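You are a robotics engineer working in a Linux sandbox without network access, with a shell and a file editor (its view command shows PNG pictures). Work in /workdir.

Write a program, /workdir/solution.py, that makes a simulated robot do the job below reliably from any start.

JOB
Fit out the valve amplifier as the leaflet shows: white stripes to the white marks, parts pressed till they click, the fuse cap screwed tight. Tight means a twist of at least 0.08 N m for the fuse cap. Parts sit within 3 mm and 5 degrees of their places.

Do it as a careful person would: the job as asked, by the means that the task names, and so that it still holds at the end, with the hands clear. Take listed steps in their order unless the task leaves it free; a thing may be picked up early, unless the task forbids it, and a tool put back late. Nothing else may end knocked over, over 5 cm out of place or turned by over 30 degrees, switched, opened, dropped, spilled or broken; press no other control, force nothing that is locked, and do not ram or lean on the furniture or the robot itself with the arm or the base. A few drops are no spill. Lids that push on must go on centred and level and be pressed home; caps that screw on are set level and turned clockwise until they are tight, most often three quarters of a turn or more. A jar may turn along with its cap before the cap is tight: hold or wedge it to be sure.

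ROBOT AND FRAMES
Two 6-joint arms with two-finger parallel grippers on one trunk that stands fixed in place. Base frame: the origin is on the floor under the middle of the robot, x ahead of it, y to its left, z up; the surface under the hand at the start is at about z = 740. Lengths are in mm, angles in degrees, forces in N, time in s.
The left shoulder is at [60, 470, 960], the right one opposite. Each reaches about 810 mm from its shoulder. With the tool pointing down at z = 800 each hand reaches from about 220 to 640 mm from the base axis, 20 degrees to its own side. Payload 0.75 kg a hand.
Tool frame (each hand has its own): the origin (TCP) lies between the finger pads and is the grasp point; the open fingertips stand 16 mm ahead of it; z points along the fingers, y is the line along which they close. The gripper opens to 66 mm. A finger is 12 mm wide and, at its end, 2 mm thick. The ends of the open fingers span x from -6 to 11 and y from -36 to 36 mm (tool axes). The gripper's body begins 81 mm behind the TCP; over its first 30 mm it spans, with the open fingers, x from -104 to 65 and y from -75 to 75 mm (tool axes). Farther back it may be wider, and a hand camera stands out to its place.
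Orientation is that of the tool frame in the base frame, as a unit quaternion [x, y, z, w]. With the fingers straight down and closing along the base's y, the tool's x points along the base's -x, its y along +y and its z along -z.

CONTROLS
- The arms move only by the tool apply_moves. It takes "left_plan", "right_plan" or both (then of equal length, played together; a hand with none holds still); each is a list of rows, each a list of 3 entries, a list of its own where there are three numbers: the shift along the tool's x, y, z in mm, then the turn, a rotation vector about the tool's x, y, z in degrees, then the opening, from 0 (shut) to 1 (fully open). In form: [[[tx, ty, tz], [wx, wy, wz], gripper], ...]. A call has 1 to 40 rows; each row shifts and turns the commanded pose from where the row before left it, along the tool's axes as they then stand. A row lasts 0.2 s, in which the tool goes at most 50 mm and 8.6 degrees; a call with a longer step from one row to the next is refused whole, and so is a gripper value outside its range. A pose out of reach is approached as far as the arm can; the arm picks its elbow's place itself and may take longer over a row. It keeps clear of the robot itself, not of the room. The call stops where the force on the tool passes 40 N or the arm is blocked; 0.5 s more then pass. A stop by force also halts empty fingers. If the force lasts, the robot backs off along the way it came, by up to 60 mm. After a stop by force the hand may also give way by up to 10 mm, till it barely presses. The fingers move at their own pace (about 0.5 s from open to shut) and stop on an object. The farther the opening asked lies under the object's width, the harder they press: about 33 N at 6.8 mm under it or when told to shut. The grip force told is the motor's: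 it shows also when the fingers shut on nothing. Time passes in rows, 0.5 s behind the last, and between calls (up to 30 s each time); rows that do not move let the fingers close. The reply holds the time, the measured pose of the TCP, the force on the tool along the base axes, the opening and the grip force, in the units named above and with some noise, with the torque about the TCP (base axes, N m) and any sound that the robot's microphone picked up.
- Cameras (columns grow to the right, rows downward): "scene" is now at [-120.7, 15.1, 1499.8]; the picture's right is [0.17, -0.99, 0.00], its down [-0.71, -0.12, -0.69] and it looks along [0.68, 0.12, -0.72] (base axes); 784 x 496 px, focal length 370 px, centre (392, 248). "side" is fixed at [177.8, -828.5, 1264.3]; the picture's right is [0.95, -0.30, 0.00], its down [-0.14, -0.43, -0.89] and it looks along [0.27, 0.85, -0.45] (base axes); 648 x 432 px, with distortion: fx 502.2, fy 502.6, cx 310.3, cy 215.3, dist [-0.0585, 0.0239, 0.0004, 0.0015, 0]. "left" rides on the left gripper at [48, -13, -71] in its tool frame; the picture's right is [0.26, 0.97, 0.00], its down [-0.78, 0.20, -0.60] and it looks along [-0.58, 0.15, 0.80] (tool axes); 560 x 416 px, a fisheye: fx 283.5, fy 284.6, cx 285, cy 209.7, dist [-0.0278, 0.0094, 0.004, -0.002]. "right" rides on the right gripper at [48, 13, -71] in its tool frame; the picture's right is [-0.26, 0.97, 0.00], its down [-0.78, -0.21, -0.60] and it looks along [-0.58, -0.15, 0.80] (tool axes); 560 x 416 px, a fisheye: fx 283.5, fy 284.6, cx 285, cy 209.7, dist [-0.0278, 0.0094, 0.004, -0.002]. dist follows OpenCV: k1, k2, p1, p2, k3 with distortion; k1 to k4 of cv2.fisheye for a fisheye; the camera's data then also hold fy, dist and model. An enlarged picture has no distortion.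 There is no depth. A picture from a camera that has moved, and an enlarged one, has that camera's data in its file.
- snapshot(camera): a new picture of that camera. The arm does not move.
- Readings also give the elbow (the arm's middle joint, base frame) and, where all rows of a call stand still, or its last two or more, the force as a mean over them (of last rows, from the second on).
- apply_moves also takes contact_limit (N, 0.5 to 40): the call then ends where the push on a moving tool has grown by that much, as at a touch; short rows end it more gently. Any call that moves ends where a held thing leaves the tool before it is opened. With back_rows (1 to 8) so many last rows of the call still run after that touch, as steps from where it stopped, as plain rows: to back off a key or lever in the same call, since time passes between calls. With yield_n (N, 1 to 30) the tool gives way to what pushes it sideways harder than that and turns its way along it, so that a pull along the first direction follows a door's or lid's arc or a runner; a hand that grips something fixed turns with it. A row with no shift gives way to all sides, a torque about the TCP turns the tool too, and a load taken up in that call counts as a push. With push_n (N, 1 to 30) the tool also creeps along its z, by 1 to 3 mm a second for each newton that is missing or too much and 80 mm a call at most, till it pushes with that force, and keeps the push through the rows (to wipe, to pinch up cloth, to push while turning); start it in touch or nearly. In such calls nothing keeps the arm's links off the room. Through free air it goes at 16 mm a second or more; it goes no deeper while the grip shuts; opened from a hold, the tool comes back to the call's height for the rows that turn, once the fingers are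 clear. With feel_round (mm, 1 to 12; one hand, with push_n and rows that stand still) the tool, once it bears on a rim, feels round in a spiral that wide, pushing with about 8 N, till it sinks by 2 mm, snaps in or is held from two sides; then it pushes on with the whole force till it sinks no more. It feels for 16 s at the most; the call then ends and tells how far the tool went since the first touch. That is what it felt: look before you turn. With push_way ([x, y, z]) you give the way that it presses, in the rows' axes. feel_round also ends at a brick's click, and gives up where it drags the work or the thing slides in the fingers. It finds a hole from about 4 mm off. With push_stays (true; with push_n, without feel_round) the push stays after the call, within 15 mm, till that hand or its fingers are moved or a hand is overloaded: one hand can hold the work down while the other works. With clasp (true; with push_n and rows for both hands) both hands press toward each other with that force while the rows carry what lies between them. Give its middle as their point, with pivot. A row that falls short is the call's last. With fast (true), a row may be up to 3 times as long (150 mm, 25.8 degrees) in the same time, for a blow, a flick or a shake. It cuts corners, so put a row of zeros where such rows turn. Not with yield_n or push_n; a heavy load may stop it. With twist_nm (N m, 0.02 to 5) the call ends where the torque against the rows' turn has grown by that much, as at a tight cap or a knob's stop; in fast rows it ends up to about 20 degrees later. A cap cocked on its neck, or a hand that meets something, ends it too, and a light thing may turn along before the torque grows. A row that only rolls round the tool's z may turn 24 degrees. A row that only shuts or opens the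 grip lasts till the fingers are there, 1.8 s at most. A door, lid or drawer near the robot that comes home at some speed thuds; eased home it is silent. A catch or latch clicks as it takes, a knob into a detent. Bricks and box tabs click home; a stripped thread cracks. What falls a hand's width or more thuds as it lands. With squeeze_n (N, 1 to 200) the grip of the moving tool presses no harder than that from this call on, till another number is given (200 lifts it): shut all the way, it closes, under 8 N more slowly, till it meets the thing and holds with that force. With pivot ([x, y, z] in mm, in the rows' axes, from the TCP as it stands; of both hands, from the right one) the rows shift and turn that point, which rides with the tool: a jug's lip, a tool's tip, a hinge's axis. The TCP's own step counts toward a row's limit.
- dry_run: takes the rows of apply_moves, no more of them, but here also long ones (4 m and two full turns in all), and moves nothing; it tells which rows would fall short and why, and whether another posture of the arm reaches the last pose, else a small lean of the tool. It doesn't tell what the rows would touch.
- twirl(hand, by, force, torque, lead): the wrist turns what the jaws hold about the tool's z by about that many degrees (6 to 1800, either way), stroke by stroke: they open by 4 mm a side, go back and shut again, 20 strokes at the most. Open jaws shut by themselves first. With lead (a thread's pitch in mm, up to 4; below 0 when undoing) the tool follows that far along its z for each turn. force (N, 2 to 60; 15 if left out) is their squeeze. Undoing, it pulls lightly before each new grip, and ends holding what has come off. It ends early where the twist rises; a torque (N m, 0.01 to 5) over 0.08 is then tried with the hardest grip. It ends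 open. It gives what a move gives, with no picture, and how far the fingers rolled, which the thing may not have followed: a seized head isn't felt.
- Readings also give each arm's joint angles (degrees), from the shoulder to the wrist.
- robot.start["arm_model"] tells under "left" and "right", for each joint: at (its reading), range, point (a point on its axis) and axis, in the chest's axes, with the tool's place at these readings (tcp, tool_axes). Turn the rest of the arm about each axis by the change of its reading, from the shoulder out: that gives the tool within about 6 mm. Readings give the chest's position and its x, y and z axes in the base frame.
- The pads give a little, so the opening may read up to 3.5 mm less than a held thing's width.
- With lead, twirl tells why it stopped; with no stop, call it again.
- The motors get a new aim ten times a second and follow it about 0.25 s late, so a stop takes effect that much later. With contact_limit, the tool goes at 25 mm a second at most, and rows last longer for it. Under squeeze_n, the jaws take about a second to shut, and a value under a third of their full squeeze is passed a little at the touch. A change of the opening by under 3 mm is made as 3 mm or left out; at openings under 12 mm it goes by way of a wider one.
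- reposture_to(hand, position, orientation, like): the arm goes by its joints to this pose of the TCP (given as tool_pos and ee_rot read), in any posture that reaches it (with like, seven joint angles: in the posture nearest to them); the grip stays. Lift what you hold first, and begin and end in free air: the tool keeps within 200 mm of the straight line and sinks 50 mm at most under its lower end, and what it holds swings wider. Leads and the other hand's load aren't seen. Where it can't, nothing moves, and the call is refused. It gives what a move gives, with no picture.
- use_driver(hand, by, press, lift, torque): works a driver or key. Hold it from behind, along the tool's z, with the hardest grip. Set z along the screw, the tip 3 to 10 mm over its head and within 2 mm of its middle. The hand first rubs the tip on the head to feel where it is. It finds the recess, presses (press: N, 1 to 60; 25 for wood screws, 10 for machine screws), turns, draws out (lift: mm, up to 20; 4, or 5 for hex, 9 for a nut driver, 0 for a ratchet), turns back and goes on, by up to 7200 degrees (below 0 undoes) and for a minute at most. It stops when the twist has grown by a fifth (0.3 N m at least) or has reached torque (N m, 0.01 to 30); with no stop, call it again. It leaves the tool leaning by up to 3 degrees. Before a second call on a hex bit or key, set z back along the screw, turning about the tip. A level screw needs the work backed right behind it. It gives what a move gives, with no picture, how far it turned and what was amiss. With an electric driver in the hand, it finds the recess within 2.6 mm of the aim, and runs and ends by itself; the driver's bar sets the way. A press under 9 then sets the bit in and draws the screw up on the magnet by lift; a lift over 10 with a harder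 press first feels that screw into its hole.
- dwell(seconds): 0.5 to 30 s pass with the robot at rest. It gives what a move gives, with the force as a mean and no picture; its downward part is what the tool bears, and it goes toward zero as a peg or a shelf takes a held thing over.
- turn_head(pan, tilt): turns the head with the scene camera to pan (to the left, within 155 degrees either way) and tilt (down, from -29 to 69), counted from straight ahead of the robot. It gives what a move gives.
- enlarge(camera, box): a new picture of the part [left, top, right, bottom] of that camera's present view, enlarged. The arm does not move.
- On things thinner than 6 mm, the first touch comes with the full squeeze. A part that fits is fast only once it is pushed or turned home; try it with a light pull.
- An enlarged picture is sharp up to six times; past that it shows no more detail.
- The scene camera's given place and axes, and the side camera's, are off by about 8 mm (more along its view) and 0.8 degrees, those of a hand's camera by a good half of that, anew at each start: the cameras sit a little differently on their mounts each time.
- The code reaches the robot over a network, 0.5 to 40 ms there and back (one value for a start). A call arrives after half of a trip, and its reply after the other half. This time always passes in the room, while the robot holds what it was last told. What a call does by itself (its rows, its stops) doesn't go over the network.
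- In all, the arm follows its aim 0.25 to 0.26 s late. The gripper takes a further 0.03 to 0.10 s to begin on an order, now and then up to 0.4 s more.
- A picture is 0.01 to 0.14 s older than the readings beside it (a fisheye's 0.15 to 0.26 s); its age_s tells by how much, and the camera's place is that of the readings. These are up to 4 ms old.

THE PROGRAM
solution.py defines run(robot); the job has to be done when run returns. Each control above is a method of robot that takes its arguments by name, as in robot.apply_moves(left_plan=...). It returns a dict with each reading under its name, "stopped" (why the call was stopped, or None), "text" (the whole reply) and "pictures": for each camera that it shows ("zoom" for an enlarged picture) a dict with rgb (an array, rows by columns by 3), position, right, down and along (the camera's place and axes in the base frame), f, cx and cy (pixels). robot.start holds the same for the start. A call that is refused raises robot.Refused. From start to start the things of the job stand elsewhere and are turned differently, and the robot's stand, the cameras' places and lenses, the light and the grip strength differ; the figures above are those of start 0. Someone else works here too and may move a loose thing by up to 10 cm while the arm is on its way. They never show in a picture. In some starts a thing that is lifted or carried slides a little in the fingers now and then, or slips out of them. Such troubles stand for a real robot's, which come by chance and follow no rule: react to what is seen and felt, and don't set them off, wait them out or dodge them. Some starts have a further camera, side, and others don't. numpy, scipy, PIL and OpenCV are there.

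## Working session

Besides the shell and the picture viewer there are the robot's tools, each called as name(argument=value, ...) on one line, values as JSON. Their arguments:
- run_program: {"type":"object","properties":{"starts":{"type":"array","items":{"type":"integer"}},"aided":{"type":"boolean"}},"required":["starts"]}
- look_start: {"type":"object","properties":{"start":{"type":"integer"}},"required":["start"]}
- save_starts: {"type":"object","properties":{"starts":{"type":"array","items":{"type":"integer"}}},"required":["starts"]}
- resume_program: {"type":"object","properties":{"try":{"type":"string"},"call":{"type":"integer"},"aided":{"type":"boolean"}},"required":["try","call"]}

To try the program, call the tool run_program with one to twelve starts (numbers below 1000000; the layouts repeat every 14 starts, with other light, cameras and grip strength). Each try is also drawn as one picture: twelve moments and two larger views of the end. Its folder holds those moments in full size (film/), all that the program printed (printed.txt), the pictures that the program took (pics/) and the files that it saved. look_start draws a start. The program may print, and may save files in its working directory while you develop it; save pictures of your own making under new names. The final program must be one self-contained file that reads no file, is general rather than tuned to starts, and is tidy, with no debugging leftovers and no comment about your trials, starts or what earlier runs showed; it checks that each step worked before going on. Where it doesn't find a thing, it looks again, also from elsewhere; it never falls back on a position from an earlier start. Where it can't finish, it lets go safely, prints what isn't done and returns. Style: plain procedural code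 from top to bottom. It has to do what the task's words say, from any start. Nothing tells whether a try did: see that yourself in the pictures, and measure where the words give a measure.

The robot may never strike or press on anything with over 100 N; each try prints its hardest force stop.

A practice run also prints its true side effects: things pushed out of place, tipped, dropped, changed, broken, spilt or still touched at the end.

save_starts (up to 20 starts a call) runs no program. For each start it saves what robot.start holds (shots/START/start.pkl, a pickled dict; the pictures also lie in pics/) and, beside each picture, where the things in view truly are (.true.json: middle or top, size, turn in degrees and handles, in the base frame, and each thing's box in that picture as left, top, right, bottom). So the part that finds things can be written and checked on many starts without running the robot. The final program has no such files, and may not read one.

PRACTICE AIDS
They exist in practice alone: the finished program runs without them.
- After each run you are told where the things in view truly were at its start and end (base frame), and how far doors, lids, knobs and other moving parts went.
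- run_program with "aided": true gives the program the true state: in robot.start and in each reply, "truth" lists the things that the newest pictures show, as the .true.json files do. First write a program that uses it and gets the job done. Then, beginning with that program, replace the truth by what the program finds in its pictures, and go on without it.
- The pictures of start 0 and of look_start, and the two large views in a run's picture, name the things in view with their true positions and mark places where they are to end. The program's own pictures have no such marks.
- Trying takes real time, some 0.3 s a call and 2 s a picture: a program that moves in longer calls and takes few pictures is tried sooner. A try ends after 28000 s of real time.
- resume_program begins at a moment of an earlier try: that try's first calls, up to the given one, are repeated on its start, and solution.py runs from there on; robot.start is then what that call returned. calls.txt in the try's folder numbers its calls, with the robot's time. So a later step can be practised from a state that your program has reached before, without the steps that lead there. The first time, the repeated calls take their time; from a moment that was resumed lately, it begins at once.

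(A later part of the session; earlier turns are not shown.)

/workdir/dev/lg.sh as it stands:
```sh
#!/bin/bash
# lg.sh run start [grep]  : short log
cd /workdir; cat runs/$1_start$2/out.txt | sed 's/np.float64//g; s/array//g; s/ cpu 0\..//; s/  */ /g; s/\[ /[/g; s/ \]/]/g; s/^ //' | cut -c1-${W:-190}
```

View /workdir/view/a.png

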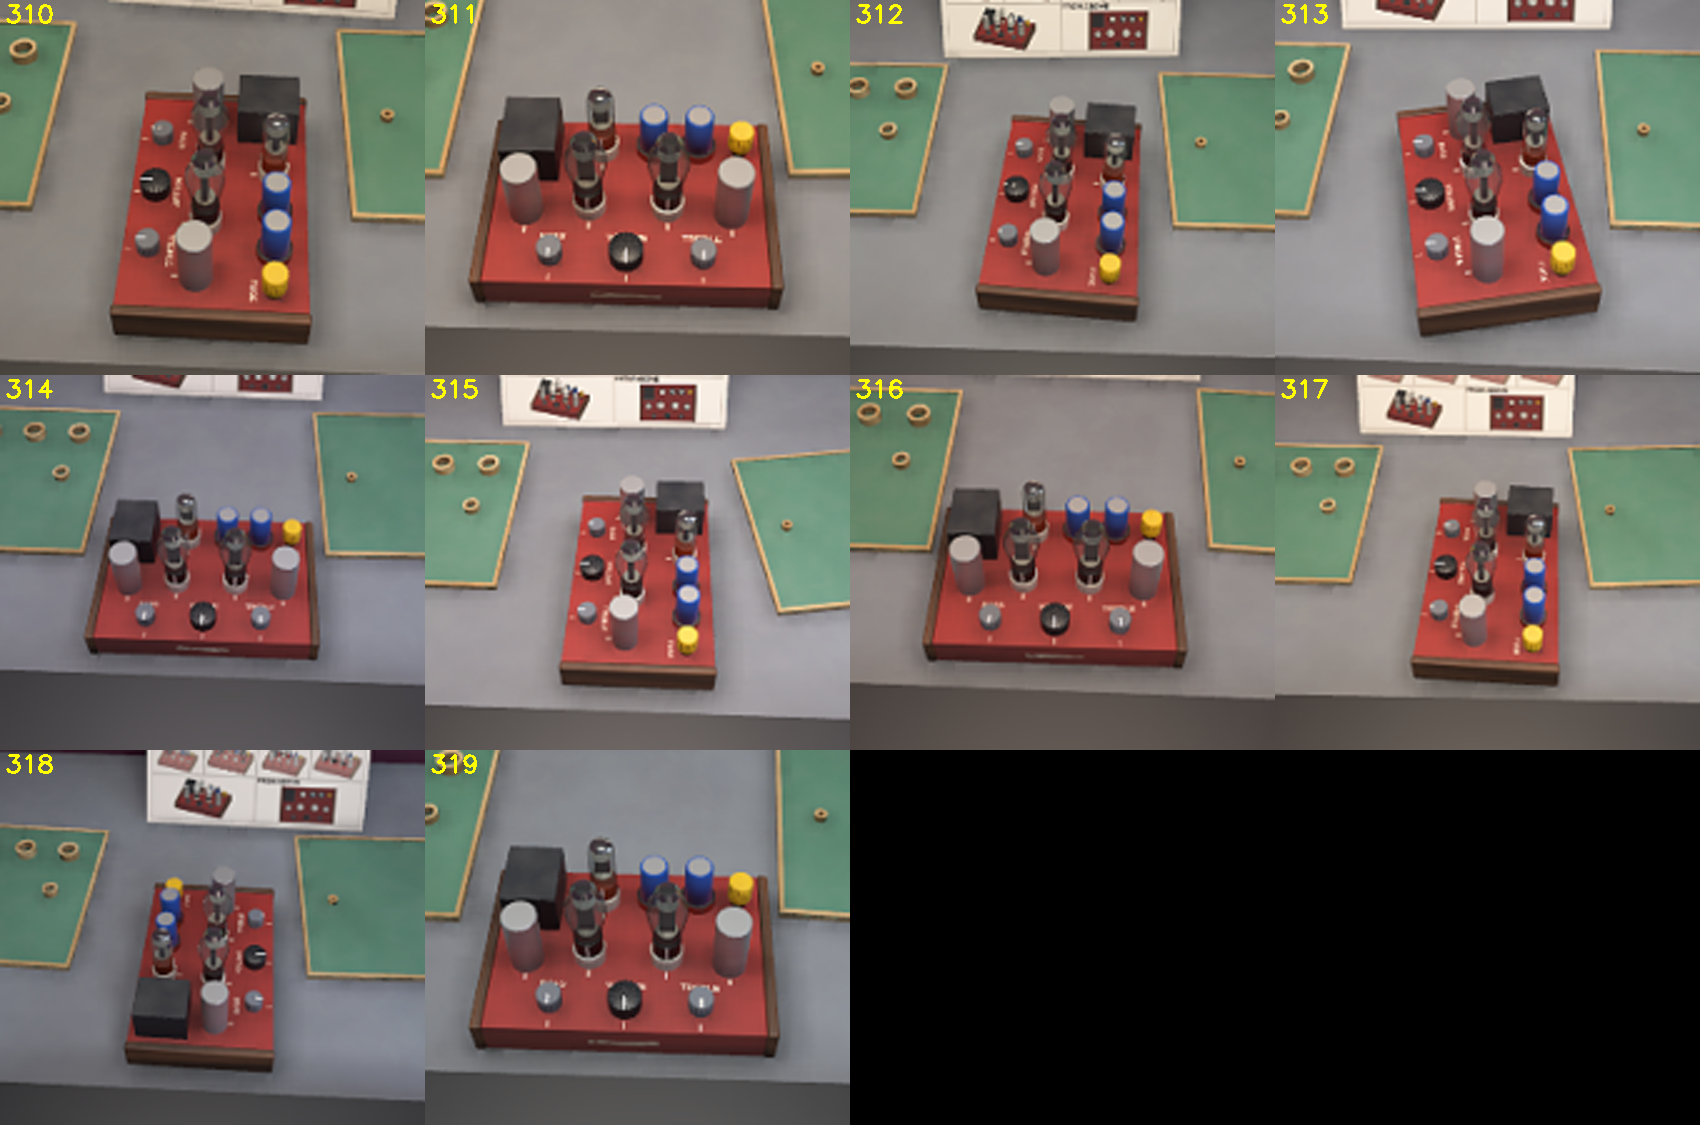

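```bash
cd /workdir; W=170 sh dev/lg.sh 046 311 | awk '/JOB 7/,/JOB 8/' | grep -v " fit v" | cut -c1-220
```

```text
754.6 #403 ======== JOB 7 brown-based valve
754.6 #403 CHECKPOINT job 7
754.6 #403 make_room [] 
771.4 #409 look_down ['left', 160, 240] True
771.4 #409 look_closely v116 brown-based valve standing 72/25s moved [1. -2. -1.] 2
787.2 #414 look_down ['left', 160, 240] True
787.2 #414 TROUBLE the brown-based valve is not where it was in ['fit_part', 'take', 'pick_up', 'look_closely', 'look_closely']
787.2 #414 look_closely v119 brown-based valve standing 67/21s moved [0. 0. 0.] 0
787.2 #414 PRINT Trouble: the brown-based valve is not where it was.
796.0 #418 check_chassis [] ((0.4), ([345.4, 37.5, 788. , 0. , 0. , -90.]))
796.0 #424 survey 8s 8 of 8 black k/s79(306,-299) brown-b/l52(657,461) large v/l62(599,394) large v/l55(642,250) screen/l86(451,350) screen/l74(475,422) grey kn/s83(494,-
796.0 #424 ======== JOB 7 brown-based valve
796.0 #424 CHECKPOINT job 7
796.0 #424 make_room [] 
817.0 #429 look_down ['left', 160, 240] True
817.0 #429 TROUBLE the brown-based valve is not where it was in ['fit_part', 'take', 'pick_up', 'look_closely', 'look_closely']
817.0 #429 look_closely v129 brown-based valve lying 22/8l 22/6l moved [0. 0. 0.] 0
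817.0 #429 PRINT Trouble: the brown-based valve is not where it was.
822.4 #433 check_chassis [] ((0.0), ([345.4, 37.5, 788. , 0. , 0. , -90.]))
822.4 #439 survey 11s 8 of 8 black k/s79(306,-299) large v/l62(599,394) large v/l55(642,250) screen/l86(451,350) screen/l74(475,422) grey kn/s83(494,-160) grey kn/s79(468
822.4 #439 ======== JOB 7 brown-based valve
822.4 #439 CHECKPOINT job 7
822.4 #439 make_room [] 
849.8 #444 look_down ['left', 160, 240] True
849.8 #444 TROUBLE the brown-based valve is not where it was in ['fit_part', 'take', 'pick_up', 'look_closely', 'look_closely']
849.8 #444 look_closely v139 brown-based valve standing 68/22s moved [0. 0. 0.] 0
849.8 #444 PRINT Trouble: the brown-based valve is not where it was.
858.7 #448 check_chassis [] ((0.0), ([345.4, 37.5, 788. , 0. , 0. , -90.]))
858.7 #454 survey 10s 7 of 8 black k/s79(306,-299) large v/l62(599,394) large v/l55(642,250) screen/l86(451,351) screen/l75(475,422) grey kn/s82(494,-160) grey kn/s79(468
858.7 #454 ======== JOB 7 brown-based valve
858.7 #454 CHECKPOINT job 7
875.6 #456 look_down ['left', 170, 250] True
875.6 #456 survey 3s 0 of 1 
881.3 #458 look_down ['left', 170, 250] True
881.3 #458 survey 2s 0 of 1 
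885.3 #460 look_down ['left', 170, 250] True
885.3 #460 survey 2s 0 of 1 
890.1 #462 look_down ['left', 170, 250] True
890.1 #462 survey 3s 0 of 1 
895.3 #464 look_down ['left', 170, 250] True
895.3 #464 survey 0s 0 of 1 
904.2 #467 look_down ['right', 170, 250] True
904.2 #467 survey 3s 0 of 1 
909.2 #469 look_down ['right', 170, 250] True
909.2 #469 survey 4s 0 of 1 
916.2 #471 look_down ['right', 170, 250] True
916.2 #471 survey 0s 0 of 1 
919.0 #473 look_down ['right', 170, 250] True
919.0 #473 survey 2s 0 of 1 
923.4 #475 look_down ['right', 170, 250] True
923.4 #475 survey 5s 1 of 1 brown-b/l21(596,-474)
931.0 #477 look_down ['right', 170, 250] True
931.0 #477 survey 3s 0 of 1 
931.0 #477 search [] cpu 27.1
931.0 #477 make_room [] 
946.5 #482 look_down ['right', 160, 240] True
946.5 #482 TROUBLE the brown-based valve is not where it was in ['fit_part', 'take', 'pick_up', 'look_closely', 'look_closely']
946.5 #482 look_closely v160 brown-based valve lying 14/9l 11/3l moved [0. 0. 0.] 0
946.5 #482 PRINT Trouble: the brown-based valve is not where it was.
955.1 #486 check_chassis [] ((0.0), ([345.4, 37.5, 788. , 0. , 0. , -90.]))
955.1 #492 survey 12s 7 of 8 black k/s79(306,-299) large v/l62(599,394) large v/l56(642,250) screen/l86(450,350) screen/l75(475,422) grey kn/s82(494,-160) grey kn/s80(468
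955.1 #492 ======== JOB 7 brown-based valve
955.1 #492 CHECKPOINT job 7
973.2 #494 look_down ['left', 170, 250] True
973.2 #494 survey 2s 0 of 1 
978.2 #496 look_down ['left', 170, 250] True
978.2 #496 survey 2s 0 of 1 
982.2 #498 look_down ['left', 170, 250] True
982.2 #498 survey 3s 0 of 1 
987.5 #500 look_down ['left', 170, 250] True
987.5 #500 survey 3s 0 of 1 
992.5 #502 look_down ['left', 170, 250] True
992.5 #502 survey 0s 0 of 1 
1001.4 #505 look_down ['right', 170, 250] True
1001.4 #505 survey 2s 0 of 1 
1005.9 #507 look_down ['right', 170, 250] True
1005.9 #507 survey 5s 0 of 1 
1013.6 #509 look_down ['right', 170, 250] True
1013.6 #509 survey 0s 0 of 1 
1016.4 #511 look_down ['right', 170, 250] True
1016.4 #511 survey 2s 0 of 1 
1021.1 #513 look_down ['right', 170, 250] True
1021.1 #513 survey 4s 0 of 1 
1028.2 #515 look_down ['right', 170, 250] True
1028.2 #515 survey 3s 0 of 1 
1028.2 #515 TROUBLE the brown-based valve is not to be seen in ['fit_part', 'fit_part', 'take', 'loose', 'search']
1028.2 #515 PRINT Trouble: the brown-based valve is not to be seen.
1038.8 #519 check_chassis [] ((0.0), ([345.4, 37.5, 788. , 0. , 0. , -90.]))
1038.8 #525 survey 10s 8 of 8 black k/s79(306,-299) brown-b/s58(647,456) large v/l62(599,394) large v/l56(642,250) screen/l86(451,350) screen/l75(475,422) grey kn/s82(494
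1038.8 #525 ======== JOB 7 brown-based valve
1038.8 #525 CHECKPOINT job 7
1038.8 #525 make_room [] 
1065.1 #530 look_down ['left', 160, 240] True
1065.1 #530 look_closely v188 brown-based valve standing 72/26s moved [1. -2. -1.] 1
1080.6 #535 look_down ['left', 160, 240] True
1080.6 #535 TROUBLE the brown-based valve is not where it was in ['fit_part', 'take', 'pick_up', 'look_closely', 'look_closely']
1080.6 #535 look_closely v191 brown-based valve standing 67/22s moved [0. 0. 0.] 0
1080.6 #535 PRINT Trouble: the brown-based valve is not where it was.
1089.7 #539 check_chassis [] ((0.0), ([345.4, 37.5, 788. , 0. , 0. , -90.]))
1089.7 #545 survey 10s 8 of 8 black k/s79(306,-299) large v/l62(599,394) large v/l55(642,250) screen/l86(451,350) screen/l75(475,422) grey kn/s82(494,-160) grey kn/s80(46
1089.7 #545 ======== JOB 7 brown-based valve
1089.7 #545 CHECKPOINT job 7
1089.7 #545 make_room [] 
1107.5 #547 look_closely v199 brown-based valve standing 65/39s moved [0. -3. -0.] 2
1116.6 #554 close_on ['left', (28.8), 0] (True, 24.7)
1118.3 #555 pick_up [] ('brown-based valve', 'left', 'z31 t-70 turn50', 'cost 7.6', False, ([649.8, 453.4, 762.2]), 'q', ([-13.5, 46.3, 93.1, 105.4, 51.5, -138.3]))
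1118.3 #556 lies_as_it_did ['left'] (True, (0.7), 'z34 t-70 turn50')
1122.8 #558 stripe_turn [] (104.5, 0, [(0.0, 0), (0.0, 0), (0.0, 0)])
1129.0 #560 stripe_turn [] (171.5, 0, [(0.0, 0), (0.0, 0), (0.0, 0), (0.07, 148)])
1131.8 #562 stripe_turn [] (147.6, 1, [(0.0, 0), (0.0, 0), (0.0, 0), (0.07, 148), (1.44, 147)])
1131.8 #562 find_stripe ['left', 1] None
1131.8 #562 plan_handover ['left'] None
1144.6 #574 survey 8s 8 of 8 black k/s79(306,-299) brown-b/l73(242,251) large v/l58(593,391) large v/l55(642,250) screen/l86(451,350) screen/l74(475,422) grey kn/s82(494,
1144.6 #574 set_down ['left'] [468.8 -384.8 747.9] cpu 10.5
1144.6 #574 make_room [] 
1158.4 #576 look_closely v210 brown-based valve lying 70/63l 47/13l moved [-3. -2. 3.] 2
1166.3 #581 close_on ['left', (28.8)] (True, 26.2)
1168.0 #582 pick_up [] ('brown-based valve', 'left', 'z32 t-90 turn90', 'cost 0.4', False, ([239.6, 248.8, 755.1]), 'q', ([42.4, 13.9, 132. , 3.8, 35.3, 68.1])) cpu 1.2
1168.0 #583 lies_as_it_did ['left'] (True, (0.6), 'z33 t-89 turn90')
1173.2 #585 stripe_turn [] (144.0, 0, [(0.0, 0), (0.0, 0), (0.0, 0)])
1177.8 #587 stripe_turn [] (124.3, 1, [(0.0, 0), (0.0, 0), (0.0, 0), (1.37, 124)])
1177.8 #587 find_stripe ['left', 1] None
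1177.8 #587 plan_handover ['left'] ('z57 t-24 turn-105', 'cost 4.6', ([333.3, 47.5, 1010.1])) cpu 5.8
1188.2 #589 lies_as_it_did ['left'] (True, (0.58), 'z33 t-89 turn-34')
1200.1 #594 close_on ['right', (28.8)] (True, 26.2)
1206.3 #597 CHECKPOINT taken
1206.3 #597 stripe_turn [] (0.0, 0, [(0.0, 0)])
1209.7 #599 stripe_turn [] (0.4, 1, [(0.0, 0), (1.05, 0)])
1212.5 #601 stripe_turn [] (0.3, 2, [(0.0, 0), (1.05, 0), (0.48, 0)])
1212.5 #601 find_stripe ['right', 2] None
1216.4 #602 line_up ['right'] ('z57 t-24 turn-106', 'q', ([54.8, 48.1, 48.1, 8.9, 61.5, -22.]))
1216.4 #605 LOAD views 2 foot [1.2 -0.9 27.8] lean [1. -0.5] change [0.5 -0. -2.8 0.6 0.9 -0.]
1223.7 #611 bear_down ['right', 10.5, 0] (([-0.3, 0.5, 11.3, 0. , -0.2, 0.]), 'F', ([0.6, 1. , 2.7]), 'w', 25.8)
1225.0 #612 bear_down ['right', 7.0, 0] (([-0.2, 0.3, 4.8, 0.1, 0. , 0.2]), 'F', ([4.1, 5. , 3.1]), 'w', 25.8)
1225.0 #612 sinks_past ['right', 14] True
1225.0 #615 LOAD views 2 foot [0.2 0. 5.] lean [-0.5 0.2] change [0.2 -0.1 0. -0.4 -0.5 0.]
1227.6 #616 bear_down ['right', -2] (([-1.6, 0.8, 1.8, 0.1, 0.5, -0.1]), 'F', ([3.5, 5.4, 11.]), 'w', 25.8)
1228.9 #617 bear_down ['right', (-3.2), 5] (([-1.4, 0.8, 1.6, 0.7, 0.1, 0.5]), 'F', ([1.4, 1.9, 12.7]), 'w', 25.8)
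1230.2 #618 bear_down ['right', (-3.4), 10] (([-0.8, 0.6, 1.5, 0.8, -0.2, 0.3]), 'F', ([2.4, 6.2, 19.2]), 'w', 25.8)
1230.2 #619 TEXT apply_moves None heard: snap
1231.5 #619 bear_down ['right', (-3.5), 15] (([1.3, 0. , 0.4, 0.9, -0.9, 0.6]), 'F', ([3.5, 6.6, 23.5]), 'w', 25.8)
1232.5 #620 bear_down ['right', (-0.1), 5] (([1.1, 0.1, 0.3, 0.6, -0.7, 0.6]), 'F', ([-5.8, -9.1, 8.7]), 'w', 25.8)
1232.5 #620 press_home ['right'] heard: snap
1235.0 #622 ======== JOB 8 screen
```

```bash
cd /workdir; cat src/75_pick.py
```

```text
# ---------------------------------------------------------------------------------------------
# Picking parts up, looking them over, passing them on and setting them down
# ---------------------------------------------------------------------------------------------
TURNS = np.arange(0, 360, 0.5)
CLEAR = 0.18
OTHER_WAY = {"lying": "lying", "standing": "inverted", "inverted": "standing"}


def part_view(camera, kind, T, border):
    return look(camera, ball(middle_of(kind, T), np.hypot(kind.radius, kind.height / 2) + border))


def stripe_signs(view, kind, T):
    """For each turn of a valve at T about its axis, how clearly the view shows its stripe there, or NaN where it
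    doesn't show that side. The stripe is an even, pale bar; a gleam on the base fades towards its edges."""
    out, side = (np.column_stack([sin(TURNS + a), -cos(TURNS + a), 0 * TURNS]) for a in (0, 90))
    (radius, _), (_, neck), *_ = kind.profile
    middles = np.array([(radius + 0.3) * out + z * Z for z in np.linspace(0.2, 0.8, 9) * neck])
    facing = (unit((carry(inv(T), view.camera[:3, 3]) - middles[4]) * [1, 1, 0]) * out).sum(1) > 0.5
    points = carry(T, middles + np.linspace(-3.1, 3.1, 7)[:, None, None, None] * side)
    light = np.log(sample(view.rgb, project(view, points)).min(-1) + 15)
    fading = np.ptp(light[2:5], axis=0) + np.maximum(light[[1, 5]] - light[[0, 6]], 0).mean(0)
    steps = light[2:5].min(0) - light[[1, 5]].mean(0) - fading
    covered = hidden(points[::3].reshape(-1, 3), view.camera[:3, 3], view.covers, 0.5).reshape(3, 9, -1).any(0)
    clarity = np.sort(np.where(covered | ~inside(view, project(view, points[3])), -9, steps), 0)[-3]
    return np.where(facing & (clarity > -9), np.maximum(clarity, 0), np.nan)


def pin_signs(view, kind, T):
    """For each turn of a valve at T about its axis, how clearly the view shows the gleam of its pins there."""
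    holes, step = (SMALL_PINS, 0.3) if kind is SMALL else (LARGE_PINS, 0.345)
    pins = np.array([(x, y, -z * kind.pins) for x, y in holes for z in (0.2, 0.35, 0.5, 0.65)])
    across = np.outer(np.arange(-6, 7) * step, unit(np.cross(Z, carry(inv(T), view.camera[:3, 3]))))
    points = carry(np.array([rz(turn) for turn in TURNS]), pins)[:, :, None] + across
    light = np.log(sample(view.rgb, project(view, carry(T, points))).mean(-1) + 15)
    ridge = light[..., 4:9] - np.maximum(light[..., :5], light[..., 8:])
    return np.clip(ridge.reshape(len(TURNS), 4, 4, 5).mean(2), -0.3, 0.6).mean(1).max(1)


def stripe_turn(signs):
    """The turn at which some views show the stripe, and in how many of them; if in none, where they saw least."""
    seen, signs = np.isfinite(signs), np.nan_to_num(signs)
    near = maximum_filter1d(signs, 21, mode="wrap")
    if near.max() < CLEAR:
        return TURNS[gaussian_filter1d(seen.any(0) + 0.01 * seen.sum(0), 20, mode="wrap").argmin()], 0
    best = np.argmax((near * (near >= CLEAR)).sum(0) + 0.01 * signs.sum(0))
    weights = np.maximum(signs - 0.5 * near, 0).sum(0)[(np.arange(-20, 21) + best) % len(TURNS)]
    return TURNS[best] + np.linspace(-10, 10, 41) @ weights / weights.sum(), (near[:, best] >= CLEAR).sum()


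def fuse_in_stand(view, T):
    """The fuse as it fits the view in its stand near T, which shows better than the fuse does."""
    _, _, outer, inner, height = FUSE_STAND[0]
    edges = stand_edges(0, 0, outer, inner, height, 1.5)
    T = fit([view], lambda eye: edges, T, freedom(T, (6, 6, 1.5), (0, 0, 0)), 5).pose
    view.covers += placed(T, [drum(inner, 0, height - 2)])
    fuse = matched(view, FUSE, "standing", T, 0, 0.4, 0.3)
    fuse.score += 0.45 * (fuse.edges > 0.25)
    return fuse


def close_matches(view, part):
    """The part as it fits a close view about where it was: as it lay, the other way round and, if a knob, turned."""
    kind, T = part.kind, part.pose
    if kind is FUSE and part.stance == "standing" and near_stand(FUSE, T):
        return [fuse_in_stand(view, shift(*T[:2, 3], MAT))]
    rise, found = 7 if on_deck(kind, T) else 3, []
    for stance, T in ((part.stance, T), (OTHER_WAY[part.stance], flipped(kind, T))):
        if stance in sum(STANCES[kind], []):
            first = matched(view, kind, stance, T, 5, 6, rise)
            turns = range(10, 360, 10) if kind in KNOBS and stance == "standing" else ()
            found += [first] + [matched(view, kind, stance, first.pose @ rz(turn), 0, 1, 1) for turn in turns]
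    return found


def cap_is_reversed(view, T):
    """Whether the end of the cap that the view shows belies the pose T: its foot is hollow, its top evenly lit."""
    eye = carry(inv(T), view.camera[:3, 3])
    end = CAP.height * (eye[2] > CAP.height / 2)
    rim, middle = (np.log(sample(view.rgb, project(view, carry(T, ring_points(r, end, 24))))[:, :2].mean(-1) + 10)
                   for r in (11.2, 7.5))
    hollow = np.percentile(np.abs(rim - middle), 60) > 0.12 + 0.25 * abs(unit(eye - end * Z)[2])
    return hollow == (end > 0)


def look_closely(hand, part):
    """Measure a loose part's pose with the hand's camera. If it doesn't show clearly where it was, look round
    there, then also from higher up. Tell whether it was in place."""
    kind, middle = part.kind, middle_of(part.kind, part.pose)
    others = [other for other in world.loose if other is not part]
    close = part_view(hand, kind, part.pose, 30)
    close.covers += chassis_solids() + bodies(others) + world.tray_solids * (floor_under(middle) == TABLE)
    found = close_matches(close, part)
    for higher in (False, True):
        if any(map(is_clear, found)):
            break
        view = look_down(hand, middle, 160, 240) if higher else look(hand, ball(middle, 120))
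        plan = view and plan_view([view], middle[:2] - 160, middle[:2] + 160, others)
        for other in likeliest(candidates(plan, kind, sum(STANCES[kind], []), 6), [kind], others) if plan else ():
            other.score *= 0.85
            found.append(other)
    best = max(found, key=lambda guess: guess.edges * guess.score)
    if best.score < 0.25:
        world.loose.remove(part)
        world.refuted.append(part)
        raise Trouble(f"the {kind.name} is not where it was")
    swing = angle(best.pose[:3, 2], part.pose[:3, 2])
    in_place = norm(middle_of(kind, best.pose) - middle) < 12 and min(swing, 180 - swing) < 20
    part.stance, part.pose, world.measured = best.stance, best.pose, [part] * bool(is_clear(best))
    if kind in LONG and part.stance == "lying":     # it can't lie deeper than its floor
        middle = middle_of(kind, part.pose)
        part.pose = shift(z=np.clip(floor_under(middle) + 0.95 * kind.radius - 1 - middle[2], 0, 3)) @ part.pose
    if kind is CAP and in_place and cap_is_reversed(close, part.pose):
        part.stance, part.pose = OTHER_WAY[part.stance], flipped(kind, part.pose)
    return in_place


def load_seen(hand, views):
    """The load's pose in the hand as some views show it, and the score of that. A knob may have turned in the hand."""
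    load, T = arms[hand].load, tool(hand)
    twists = freedom(T @ shift(*PAD), (3, 0.5, 3), (0.8, 5, 0.8))
    found = fit(views, load.kind.outline, T @ load.pose, twists, 4)
    if load.kind in KNOBS and found.support > 16:
        twists = np.vstack([twists, freedom(found.pose, (0, 0, 0), (0, 0, 4))])
        turns = {turn: fit(views, load.kind.outline, found.pose @ rz(turn), twists, 0) for turn in range(-72, 73, 6)}
        found = turns[max(turns, key=lambda turn: turns[turn].support * turns[turn].score * (1 - abs(turn) / 400))]
    return inv(T) @ found.pose, found.score


def differs(kind, A, B, slide, swing):
    return norm(middle_of(kind, A) - middle_of(kind, B)) > slide or angle(A[:3, 2], B[:3, 2]) > swing


def lies_as_it_did(hand):
    """Measure the load anew with its hand's camera; tell whether that shows it much as before."""
    check_hold(hand)
    load = arms[hand].load
    view = part_view(hand, load.kind, tool(hand) @ load.pose, 12)
    pose, score = load_seen(hand, [view])
    same = score > load.score - 0.15 and not differs(load.kind, pose, load.pose, 6, 8)
    load.pose, load.score, load.view = pose if score > 0.25 else load.pose, score, view
    return same


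def between_pads(kind, pose):
    """A part's pose in the hand, brought into line with the pads; the cover yields by a few degrees only."""
    middle = pose[:3, 3] + pose[:3, 2] * ((PAD - pose[:3, 3]) @ pose[:3, 2])
    if kind is COVER:
        square = np.cross(pose[:3, 0], Y * np.sign(pose[1, 0]))
        square *= sin(4) / max(norm(square), sin(4))
    else:
        square = np.cross(pose[:3, 2], pose[:3, 2] * [1, 0, 1])
    return shift(*middle * [1, 0, 1]) @ turned(np.degrees(square)) @ shift(*-middle) @ pose


def close_on(hand, kind, T, width, lift=0):
    """Shut the fingers on the part at T, gently till it is lifted by so much; it is then the hand's load."""
    grip(hand, 0, 6)
    pose = between_pads(kind, inv(tool(hand)) @ T)
    if lift:
        straight(hand, shift(z=lift) @ tool(hand), 3)
    if not max(width - 6, 1) < grip(hand, 0) < width + (5.5 if kind is COVER else 2.5):
        return False
    arms[hand].load = Record(kind=kind, pose=pose, width=arms[hand].width, tries=0, score=0)
    return True


def approach(hand, T):
    """A posture from which the hand's camera sees the place of a grasp at T."""
    for back, up in ((65, 0), (45, 25), (25, 40), (40, 0), (25, 0)):
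        q = posture(hand, shift(z=up) @ T @ shift(z=-back), 2)
        if np.abs(q - posture(hand, T, 0)).max() < 60:
            return q
    raise Trouble("a place is out of reach")


def pick_up(parts, choose):
    """Pick up the part that is easiest to get; choose(hand, part) tells the ways of doing so."""
    option = best_pick(parts, choose)
    if not option:
        world.refuted, world.measured = world.refuted + parts, []
        raise Trouble(f"there is no grasp on the {parts[0].kind.name}")
    hand, part = option.hand, option.part
    park(OTHER[hand])
    for _ in range(4):
        arms[hand].opening = OPENING
        travel(hand, approach(hand, part.pose @ option.hold), 2)
        in_place = look_closely(hand, part)
        option = best_pick([part], lambda taker, _: choose(hand, part) if taker == hand else [])
        if not option:
            raise Trouble(f"there is no grasp on the {part.kind.name}")
        goal = part.pose @ option.hold
        step, swing = inv(tool(hand)) @ goal, np.abs(posture(hand, goal) - joints(hand)).max()
        if in_place and swing < 45 and norm(turn_of(step)) < 25 and norm(step[:3, 3]) < 95:
            break
    else:
        travel(hand, approach(hand, goal))
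    arms[hand].opening = option.opening
    straight(hand, goal @ shift(z=-24))
    straight(hand, goal, 5)
    settle_at(hand, goal, PAD, 1, 3)
    scooped = part.stance == "lying" and abs(goal[2, 1]) > sin(15)
    if scooped:     # the lower finger has to stay down as it shuts
        straight(hand, shift(z=-5) @ goal, 2)
    world.loose.remove(part)
    map_room()
    held = close_on(hand, part.kind, part.pose, option.width, 10 * scooped)
    if not held or part.kind is FUSE:
        world.refuted.append(part)
    if not held:
        grip(hand, option.opening)
        straight(hand, goal @ shift(z=-24))
        raise Trouble(f"the grasp on the {part.kind.name} missed")
    straight(hand, shift(z=30) @ goal, 6)
    check_hold(hand)
    return option


def check_hold(hand):
    if arms[hand].width < arms[hand].load.width - 6 or arms[hand].width < 1:
        name, arms[hand].load = arms[hand].load.kind.name, None
        raise Trouble(f"the {name} slipped out of the hand")


def show(hand, point, facing):
    """Hold a point of the load up with a direction of it (both in the tool's frame) towards the scene camera;
    tell the view and the load's pose in it, if the arm can do that."""
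    eye, arm = state.head[:3, 3], arms[hand]
    places = np.array([(x, -SIDE[hand] * y, z) for x in (260, 360) for y in (90, 220) for z in (1000, 1100)])
    poses = np.array([along(place, eye - place, Z) @ rz(spin) for place in places for spin in range(0, 360, 15)])
    poses = poses @ inv(along(point, facing, np.roll(facing, 1) + 0.1))
    q = posture(hand, poses)
    cost = strain(q) + np.nan_to_num(np.abs(q - joints(hand)).max(1)) / 40 + norm(poses[:, :3, 3] - eye, axis=1) / 150
    other = arm_solids(OTHER[hand], joints(OTHER[hand]), OPENING)
    for i in np.argsort(cost)[:min(40, np.isfinite(cost).sum())]:
        points = arm_points(hand, q[i], arm.width, arm.load)
        if (clearance(points[None])[0] >= 20 and gap(points, other) > 40 and points[:-len(FOREARM_POINTS), 0].min() > 80
                and not hidden(ball(carry(poses[i], point), 20), eye, forearm_solids(hand, q[i]) + other).any()):
            travel(hand, q[i], 2)
            T = tool(hand) @ arm.load.pose
            view = part_view("scene", arm.load.kind, T, 18)
            found = fit([view], arm.load.kind.outline, T, freedom(frame(carry(T, Z * 20)), [3] * 3, [1.5] * 3), 4)
            return Record(view=view, pose=found.pose, score=found.score)
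    return None


def show_side(hand, side):
    load = arms[hand].load
    return show(hand, carry(load.pose, 10 * Z), load.pose[:3, :3] @ (sin(side), -cos(side), -0.2))


def find_stripe(hand, sides, needed, shown=(), signs=()):
    """Show the scene camera sides of the held valve till so many show its stripe; if none does, go by its pins."""
    load, sides, shown = arms[hand].load, list(sides), list(shown)
    signs = [np.full(len(TURNS), np.nan), *signs, *(stripe_signs(s.view, load.kind, s.pose) for s in shown)]
    turn, views = stripe_turn(signs)
    while sides and views < needed:
        side = min(sides, key=lambda side: abs(wrap(side - turn)))
        sides.remove(side)
        new = (not views or abs(wrap(side - turn)) < 70) and show_side(hand, side)
        if new:
            shown.append(new)
            signs.append(stripe_signs(new.view, load.kind, new.pose))
            turn, views = stripe_turn(signs)
    if not views and shown:
        turn = TURNS[sum(pin_signs(s.view, load.kind, s.pose) for s in shown).argmax()]
    load.pose = load.pose @ rz(turn)


def find_load(hand):
    """Find the load anew with the scene camera: it may have swung between the pads or lie the other way round."""
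    load, pad = arms[hand].load, tool(hand) @ shift(*PAD)
    view = look("scene", ball(pad[:3, 3], load.kind.height))
    guesses = [pad @ ry(swing) @ shift(*-PAD) @ load.pose for swing in range(0, 360, 12)]
    found = [fit([view], load.kind.outline, T, freedom(pad, (6, 3, 6), (1.5, 5, 1.5)), 3)
             for T in guesses + [tool(hand) @ flipped(load.kind, load.pose)]]
    best = max(found, key=lambda f: f.support * (1 - 0.25 / max(f.score, 0.01)))
    load.pose = between_pads(load.kind, inv(tool(hand)) @ best.pose)


def end_is_closed(view, T):
    """Whether the upper end of the screen at T is evenly lit, as the inside of a tube is not."""
    points = carry(T, np.vstack([ring_points(r, SCREEN.height, 24) for r in (3, 6, 9, 12, 14)]))
    light = np.log(sample(view.rgb, project(view, points)).mean(-1) + 10)
    return np.ptp(np.percentile(light, (5, 95))) < 0.3


def find_closed_end(hand, ahead):
    """Show the scene camera either end of the held screen, from the side that is ahead of the fingers."""
    load = arms[hand].load
    for slant in (0.7, 0.7, 0.3, 0.3):
        shown = show(hand, carry(load.pose, Z * SCREEN.height), unit(load.pose[:3, 2] + slant * ahead))
        if not shown or not end_is_closed(shown.view, shown.pose):
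            load.pose = flipped(SCREEN, load.pose)
        if shown:
            return
    raise Trouble("the screen can't be shown to the camera")


def look_over(hand):
    """Find out just how a long part lies in the hand that picked it up."""
    load = arms[hand].load
    for _ in range(2):
        lies_as_it_did(hand)
        signs = [stripe_signs(load.view, load.kind, tool(hand) @ load.pose)] if load.kind.pins else []
        ahead = unit(Z - load.pose[:3, 2] * load.pose[2, 2])
        sides = list(heading(ahead @ load.pose[:3, :3]) + np.array([45, 135, 0, 180, 90]))
        shown = None
        while sides and not shown:
            shown = show_side(hand, sides.pop(0))
        if not shown or shown.score > 0.47:
            break
        find_load(hand)
    if load.kind.pins:
        find_stripe(hand, sides, 1, [shown] * bool(shown), signs)
    if load.kind is SCREEN:
        find_closed_end(hand, ahead)


def hand_over(giver, plan):
    """Pass the load, which is at the meeting place, to the other hand."""
    taker, load = OTHER[giver], arms[giver].load
    T = tool(giver) @ load.pose
    arms[taker].opening = plan.opening
    travel(taker, posture(taker, T @ shift(z=55) @ plan.hold, 0), 2)
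    check_hold(giver)
    T = tool(giver) @ load.pose
    found = fit([part_view(taker, load.kind, T, 15)], load.kind.outline, T,
                freedom(T @ shift(z=load.kind.height / 2), (3, 3, 2), (1.5, 1.5, 0)), 4)
    T = found.pose if found.score > 0.25 else T
    straight(taker, T @ plan.hold, 6)
    settle_at(taker, T @ plan.hold, PAD, 1, 3)
    try:
        taken = close_on(taker, load.kind, T, plan.width)
    except Trouble:         # the call ends where the taker's fingers pull the part out of the giver's
        taken = close_on(taker, load.kind, T, plan.width)
    if not taken:
        grip(taker, plan.opening)
        straight(taker, T @ shift(z=55) @ plan.hold)
        raise Trouble(f"the {load.kind.name} was not taken over")
    arms[giver].load = None
    grip(giver, load.width + 14)
    straight(giver, tool(giver) @ shift(z=-60), 12, 0)
    park(giver)


def pass_on(giver, job):
    """Pass the load into a grasp with which the other hand can fit it; tell whether there was a way."""
    for _ in range(3):
        if job.kind in LONG:
            look_over(giver)
        plan = plan_handover(giver, job)
        if not plan:
            return False
        travel(giver, posture(giver, plan.pose), 2)
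        if lies_as_it_did(giver):
            break
    hand_over(giver, plan)
    return True


def set_down(hand, job=None, keep_off=()):
    """Set the load down clear of some solids, and if for a job, where it is easy to take for that."""
    load = arms[hand].load
    tilt = angle(load.pose[:3, 2], -Z)
    stance = "lying" if load.kind in LONG + [FUSE] or 60 < tilt < 135 else "standing" if tilt < 90 else "inverted"
    rest = best_rest(hand, stance, job, keep_off)
    goal = rest @ inv(load.pose)
    travel(hand, posture(hand, shift(z=25) @ goal, 0))
    straight(hand, shift(z=3) @ goal, 6)
    straight(hand, shift(z=-1.2) @ goal, 2)
    arms[hand].load = None
    world.loose.append(Record(kind=load.kind, stance=stance, pose=rest, edges=0, score=1))
    grip(hand, load.width + 13)
    withdraw(hand)
    map_room()
    if stance == "lying" and rest[2, 2] > 0.1:
        survey()


def roll_aside(part, way):
    """Push a lying part sideways with shut fingertips."""
    hand = min(HANDS, key=lambda hand: best_push(hand, part, way)[1])
    park(OTHER[hand])
    arms[hand].opening = OPENING
    travel(hand, approach(hand, best_push(hand, part, way)[0]), 2)
    in_place = look_closely(hand, part)
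    start, cost = best_push(hand, part, way)
    if in_place and cost < 30:
        grip(hand, 0, 8)
        travel(hand, posture(hand, shift(z=25) @ start, 0))
        straight(hand, start, 5)
        settle_at(hand, start, TIP, 1, 3)
        world.measured = []
        straight(hand, shift(*way + 3 * unit(way)) @ start, 1.5)
        withdraw(hand)
        survey()


def make_room(parts, choose):
    """If it is hard to pick up any of the parts, move a neighbour away, or roll one of them clear."""
    option = best_pick(parts, choose)
    cost = option.cost if option else 45
    distance = lambda other: min(norm(other.pose[:3, 3] - part.pose[:3, 3]) for part in parts)
    for other in sorted(world.loose, key=distance) if cost > 12 else ():
        if other.kind not in (FUSE, parts[0].kind) and distance(other) < 220:
            freed = best_pick(parts, choose, other)
            if freed and freed.cost < cost - 5 and best_pick([other], picks_to_move):
                hand = pick_up([other], picks_to_move).hand
                return set_down(hand, keep_off=[drum(170, TABLE, DECK, freed.part.pose[:2, 3])])
    for part, distance in itertools.product(parts, (12, -12, 24, -24)) if cost > 20 else ():
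        way = distance * unit(np.cross(Z, part.pose[:3, 2]))
        rolled = Record(**{**vars(part), "pose": shift(*way) @ part.pose})
        freed = part.stance == "lying" and best_pick([rolled], choose, part)
        if freed and freed.cost < cost - 6 and min(best_push(hand, part, way)[1] for hand in HANDS) < 20:
            return roll_aside(part, way)
```

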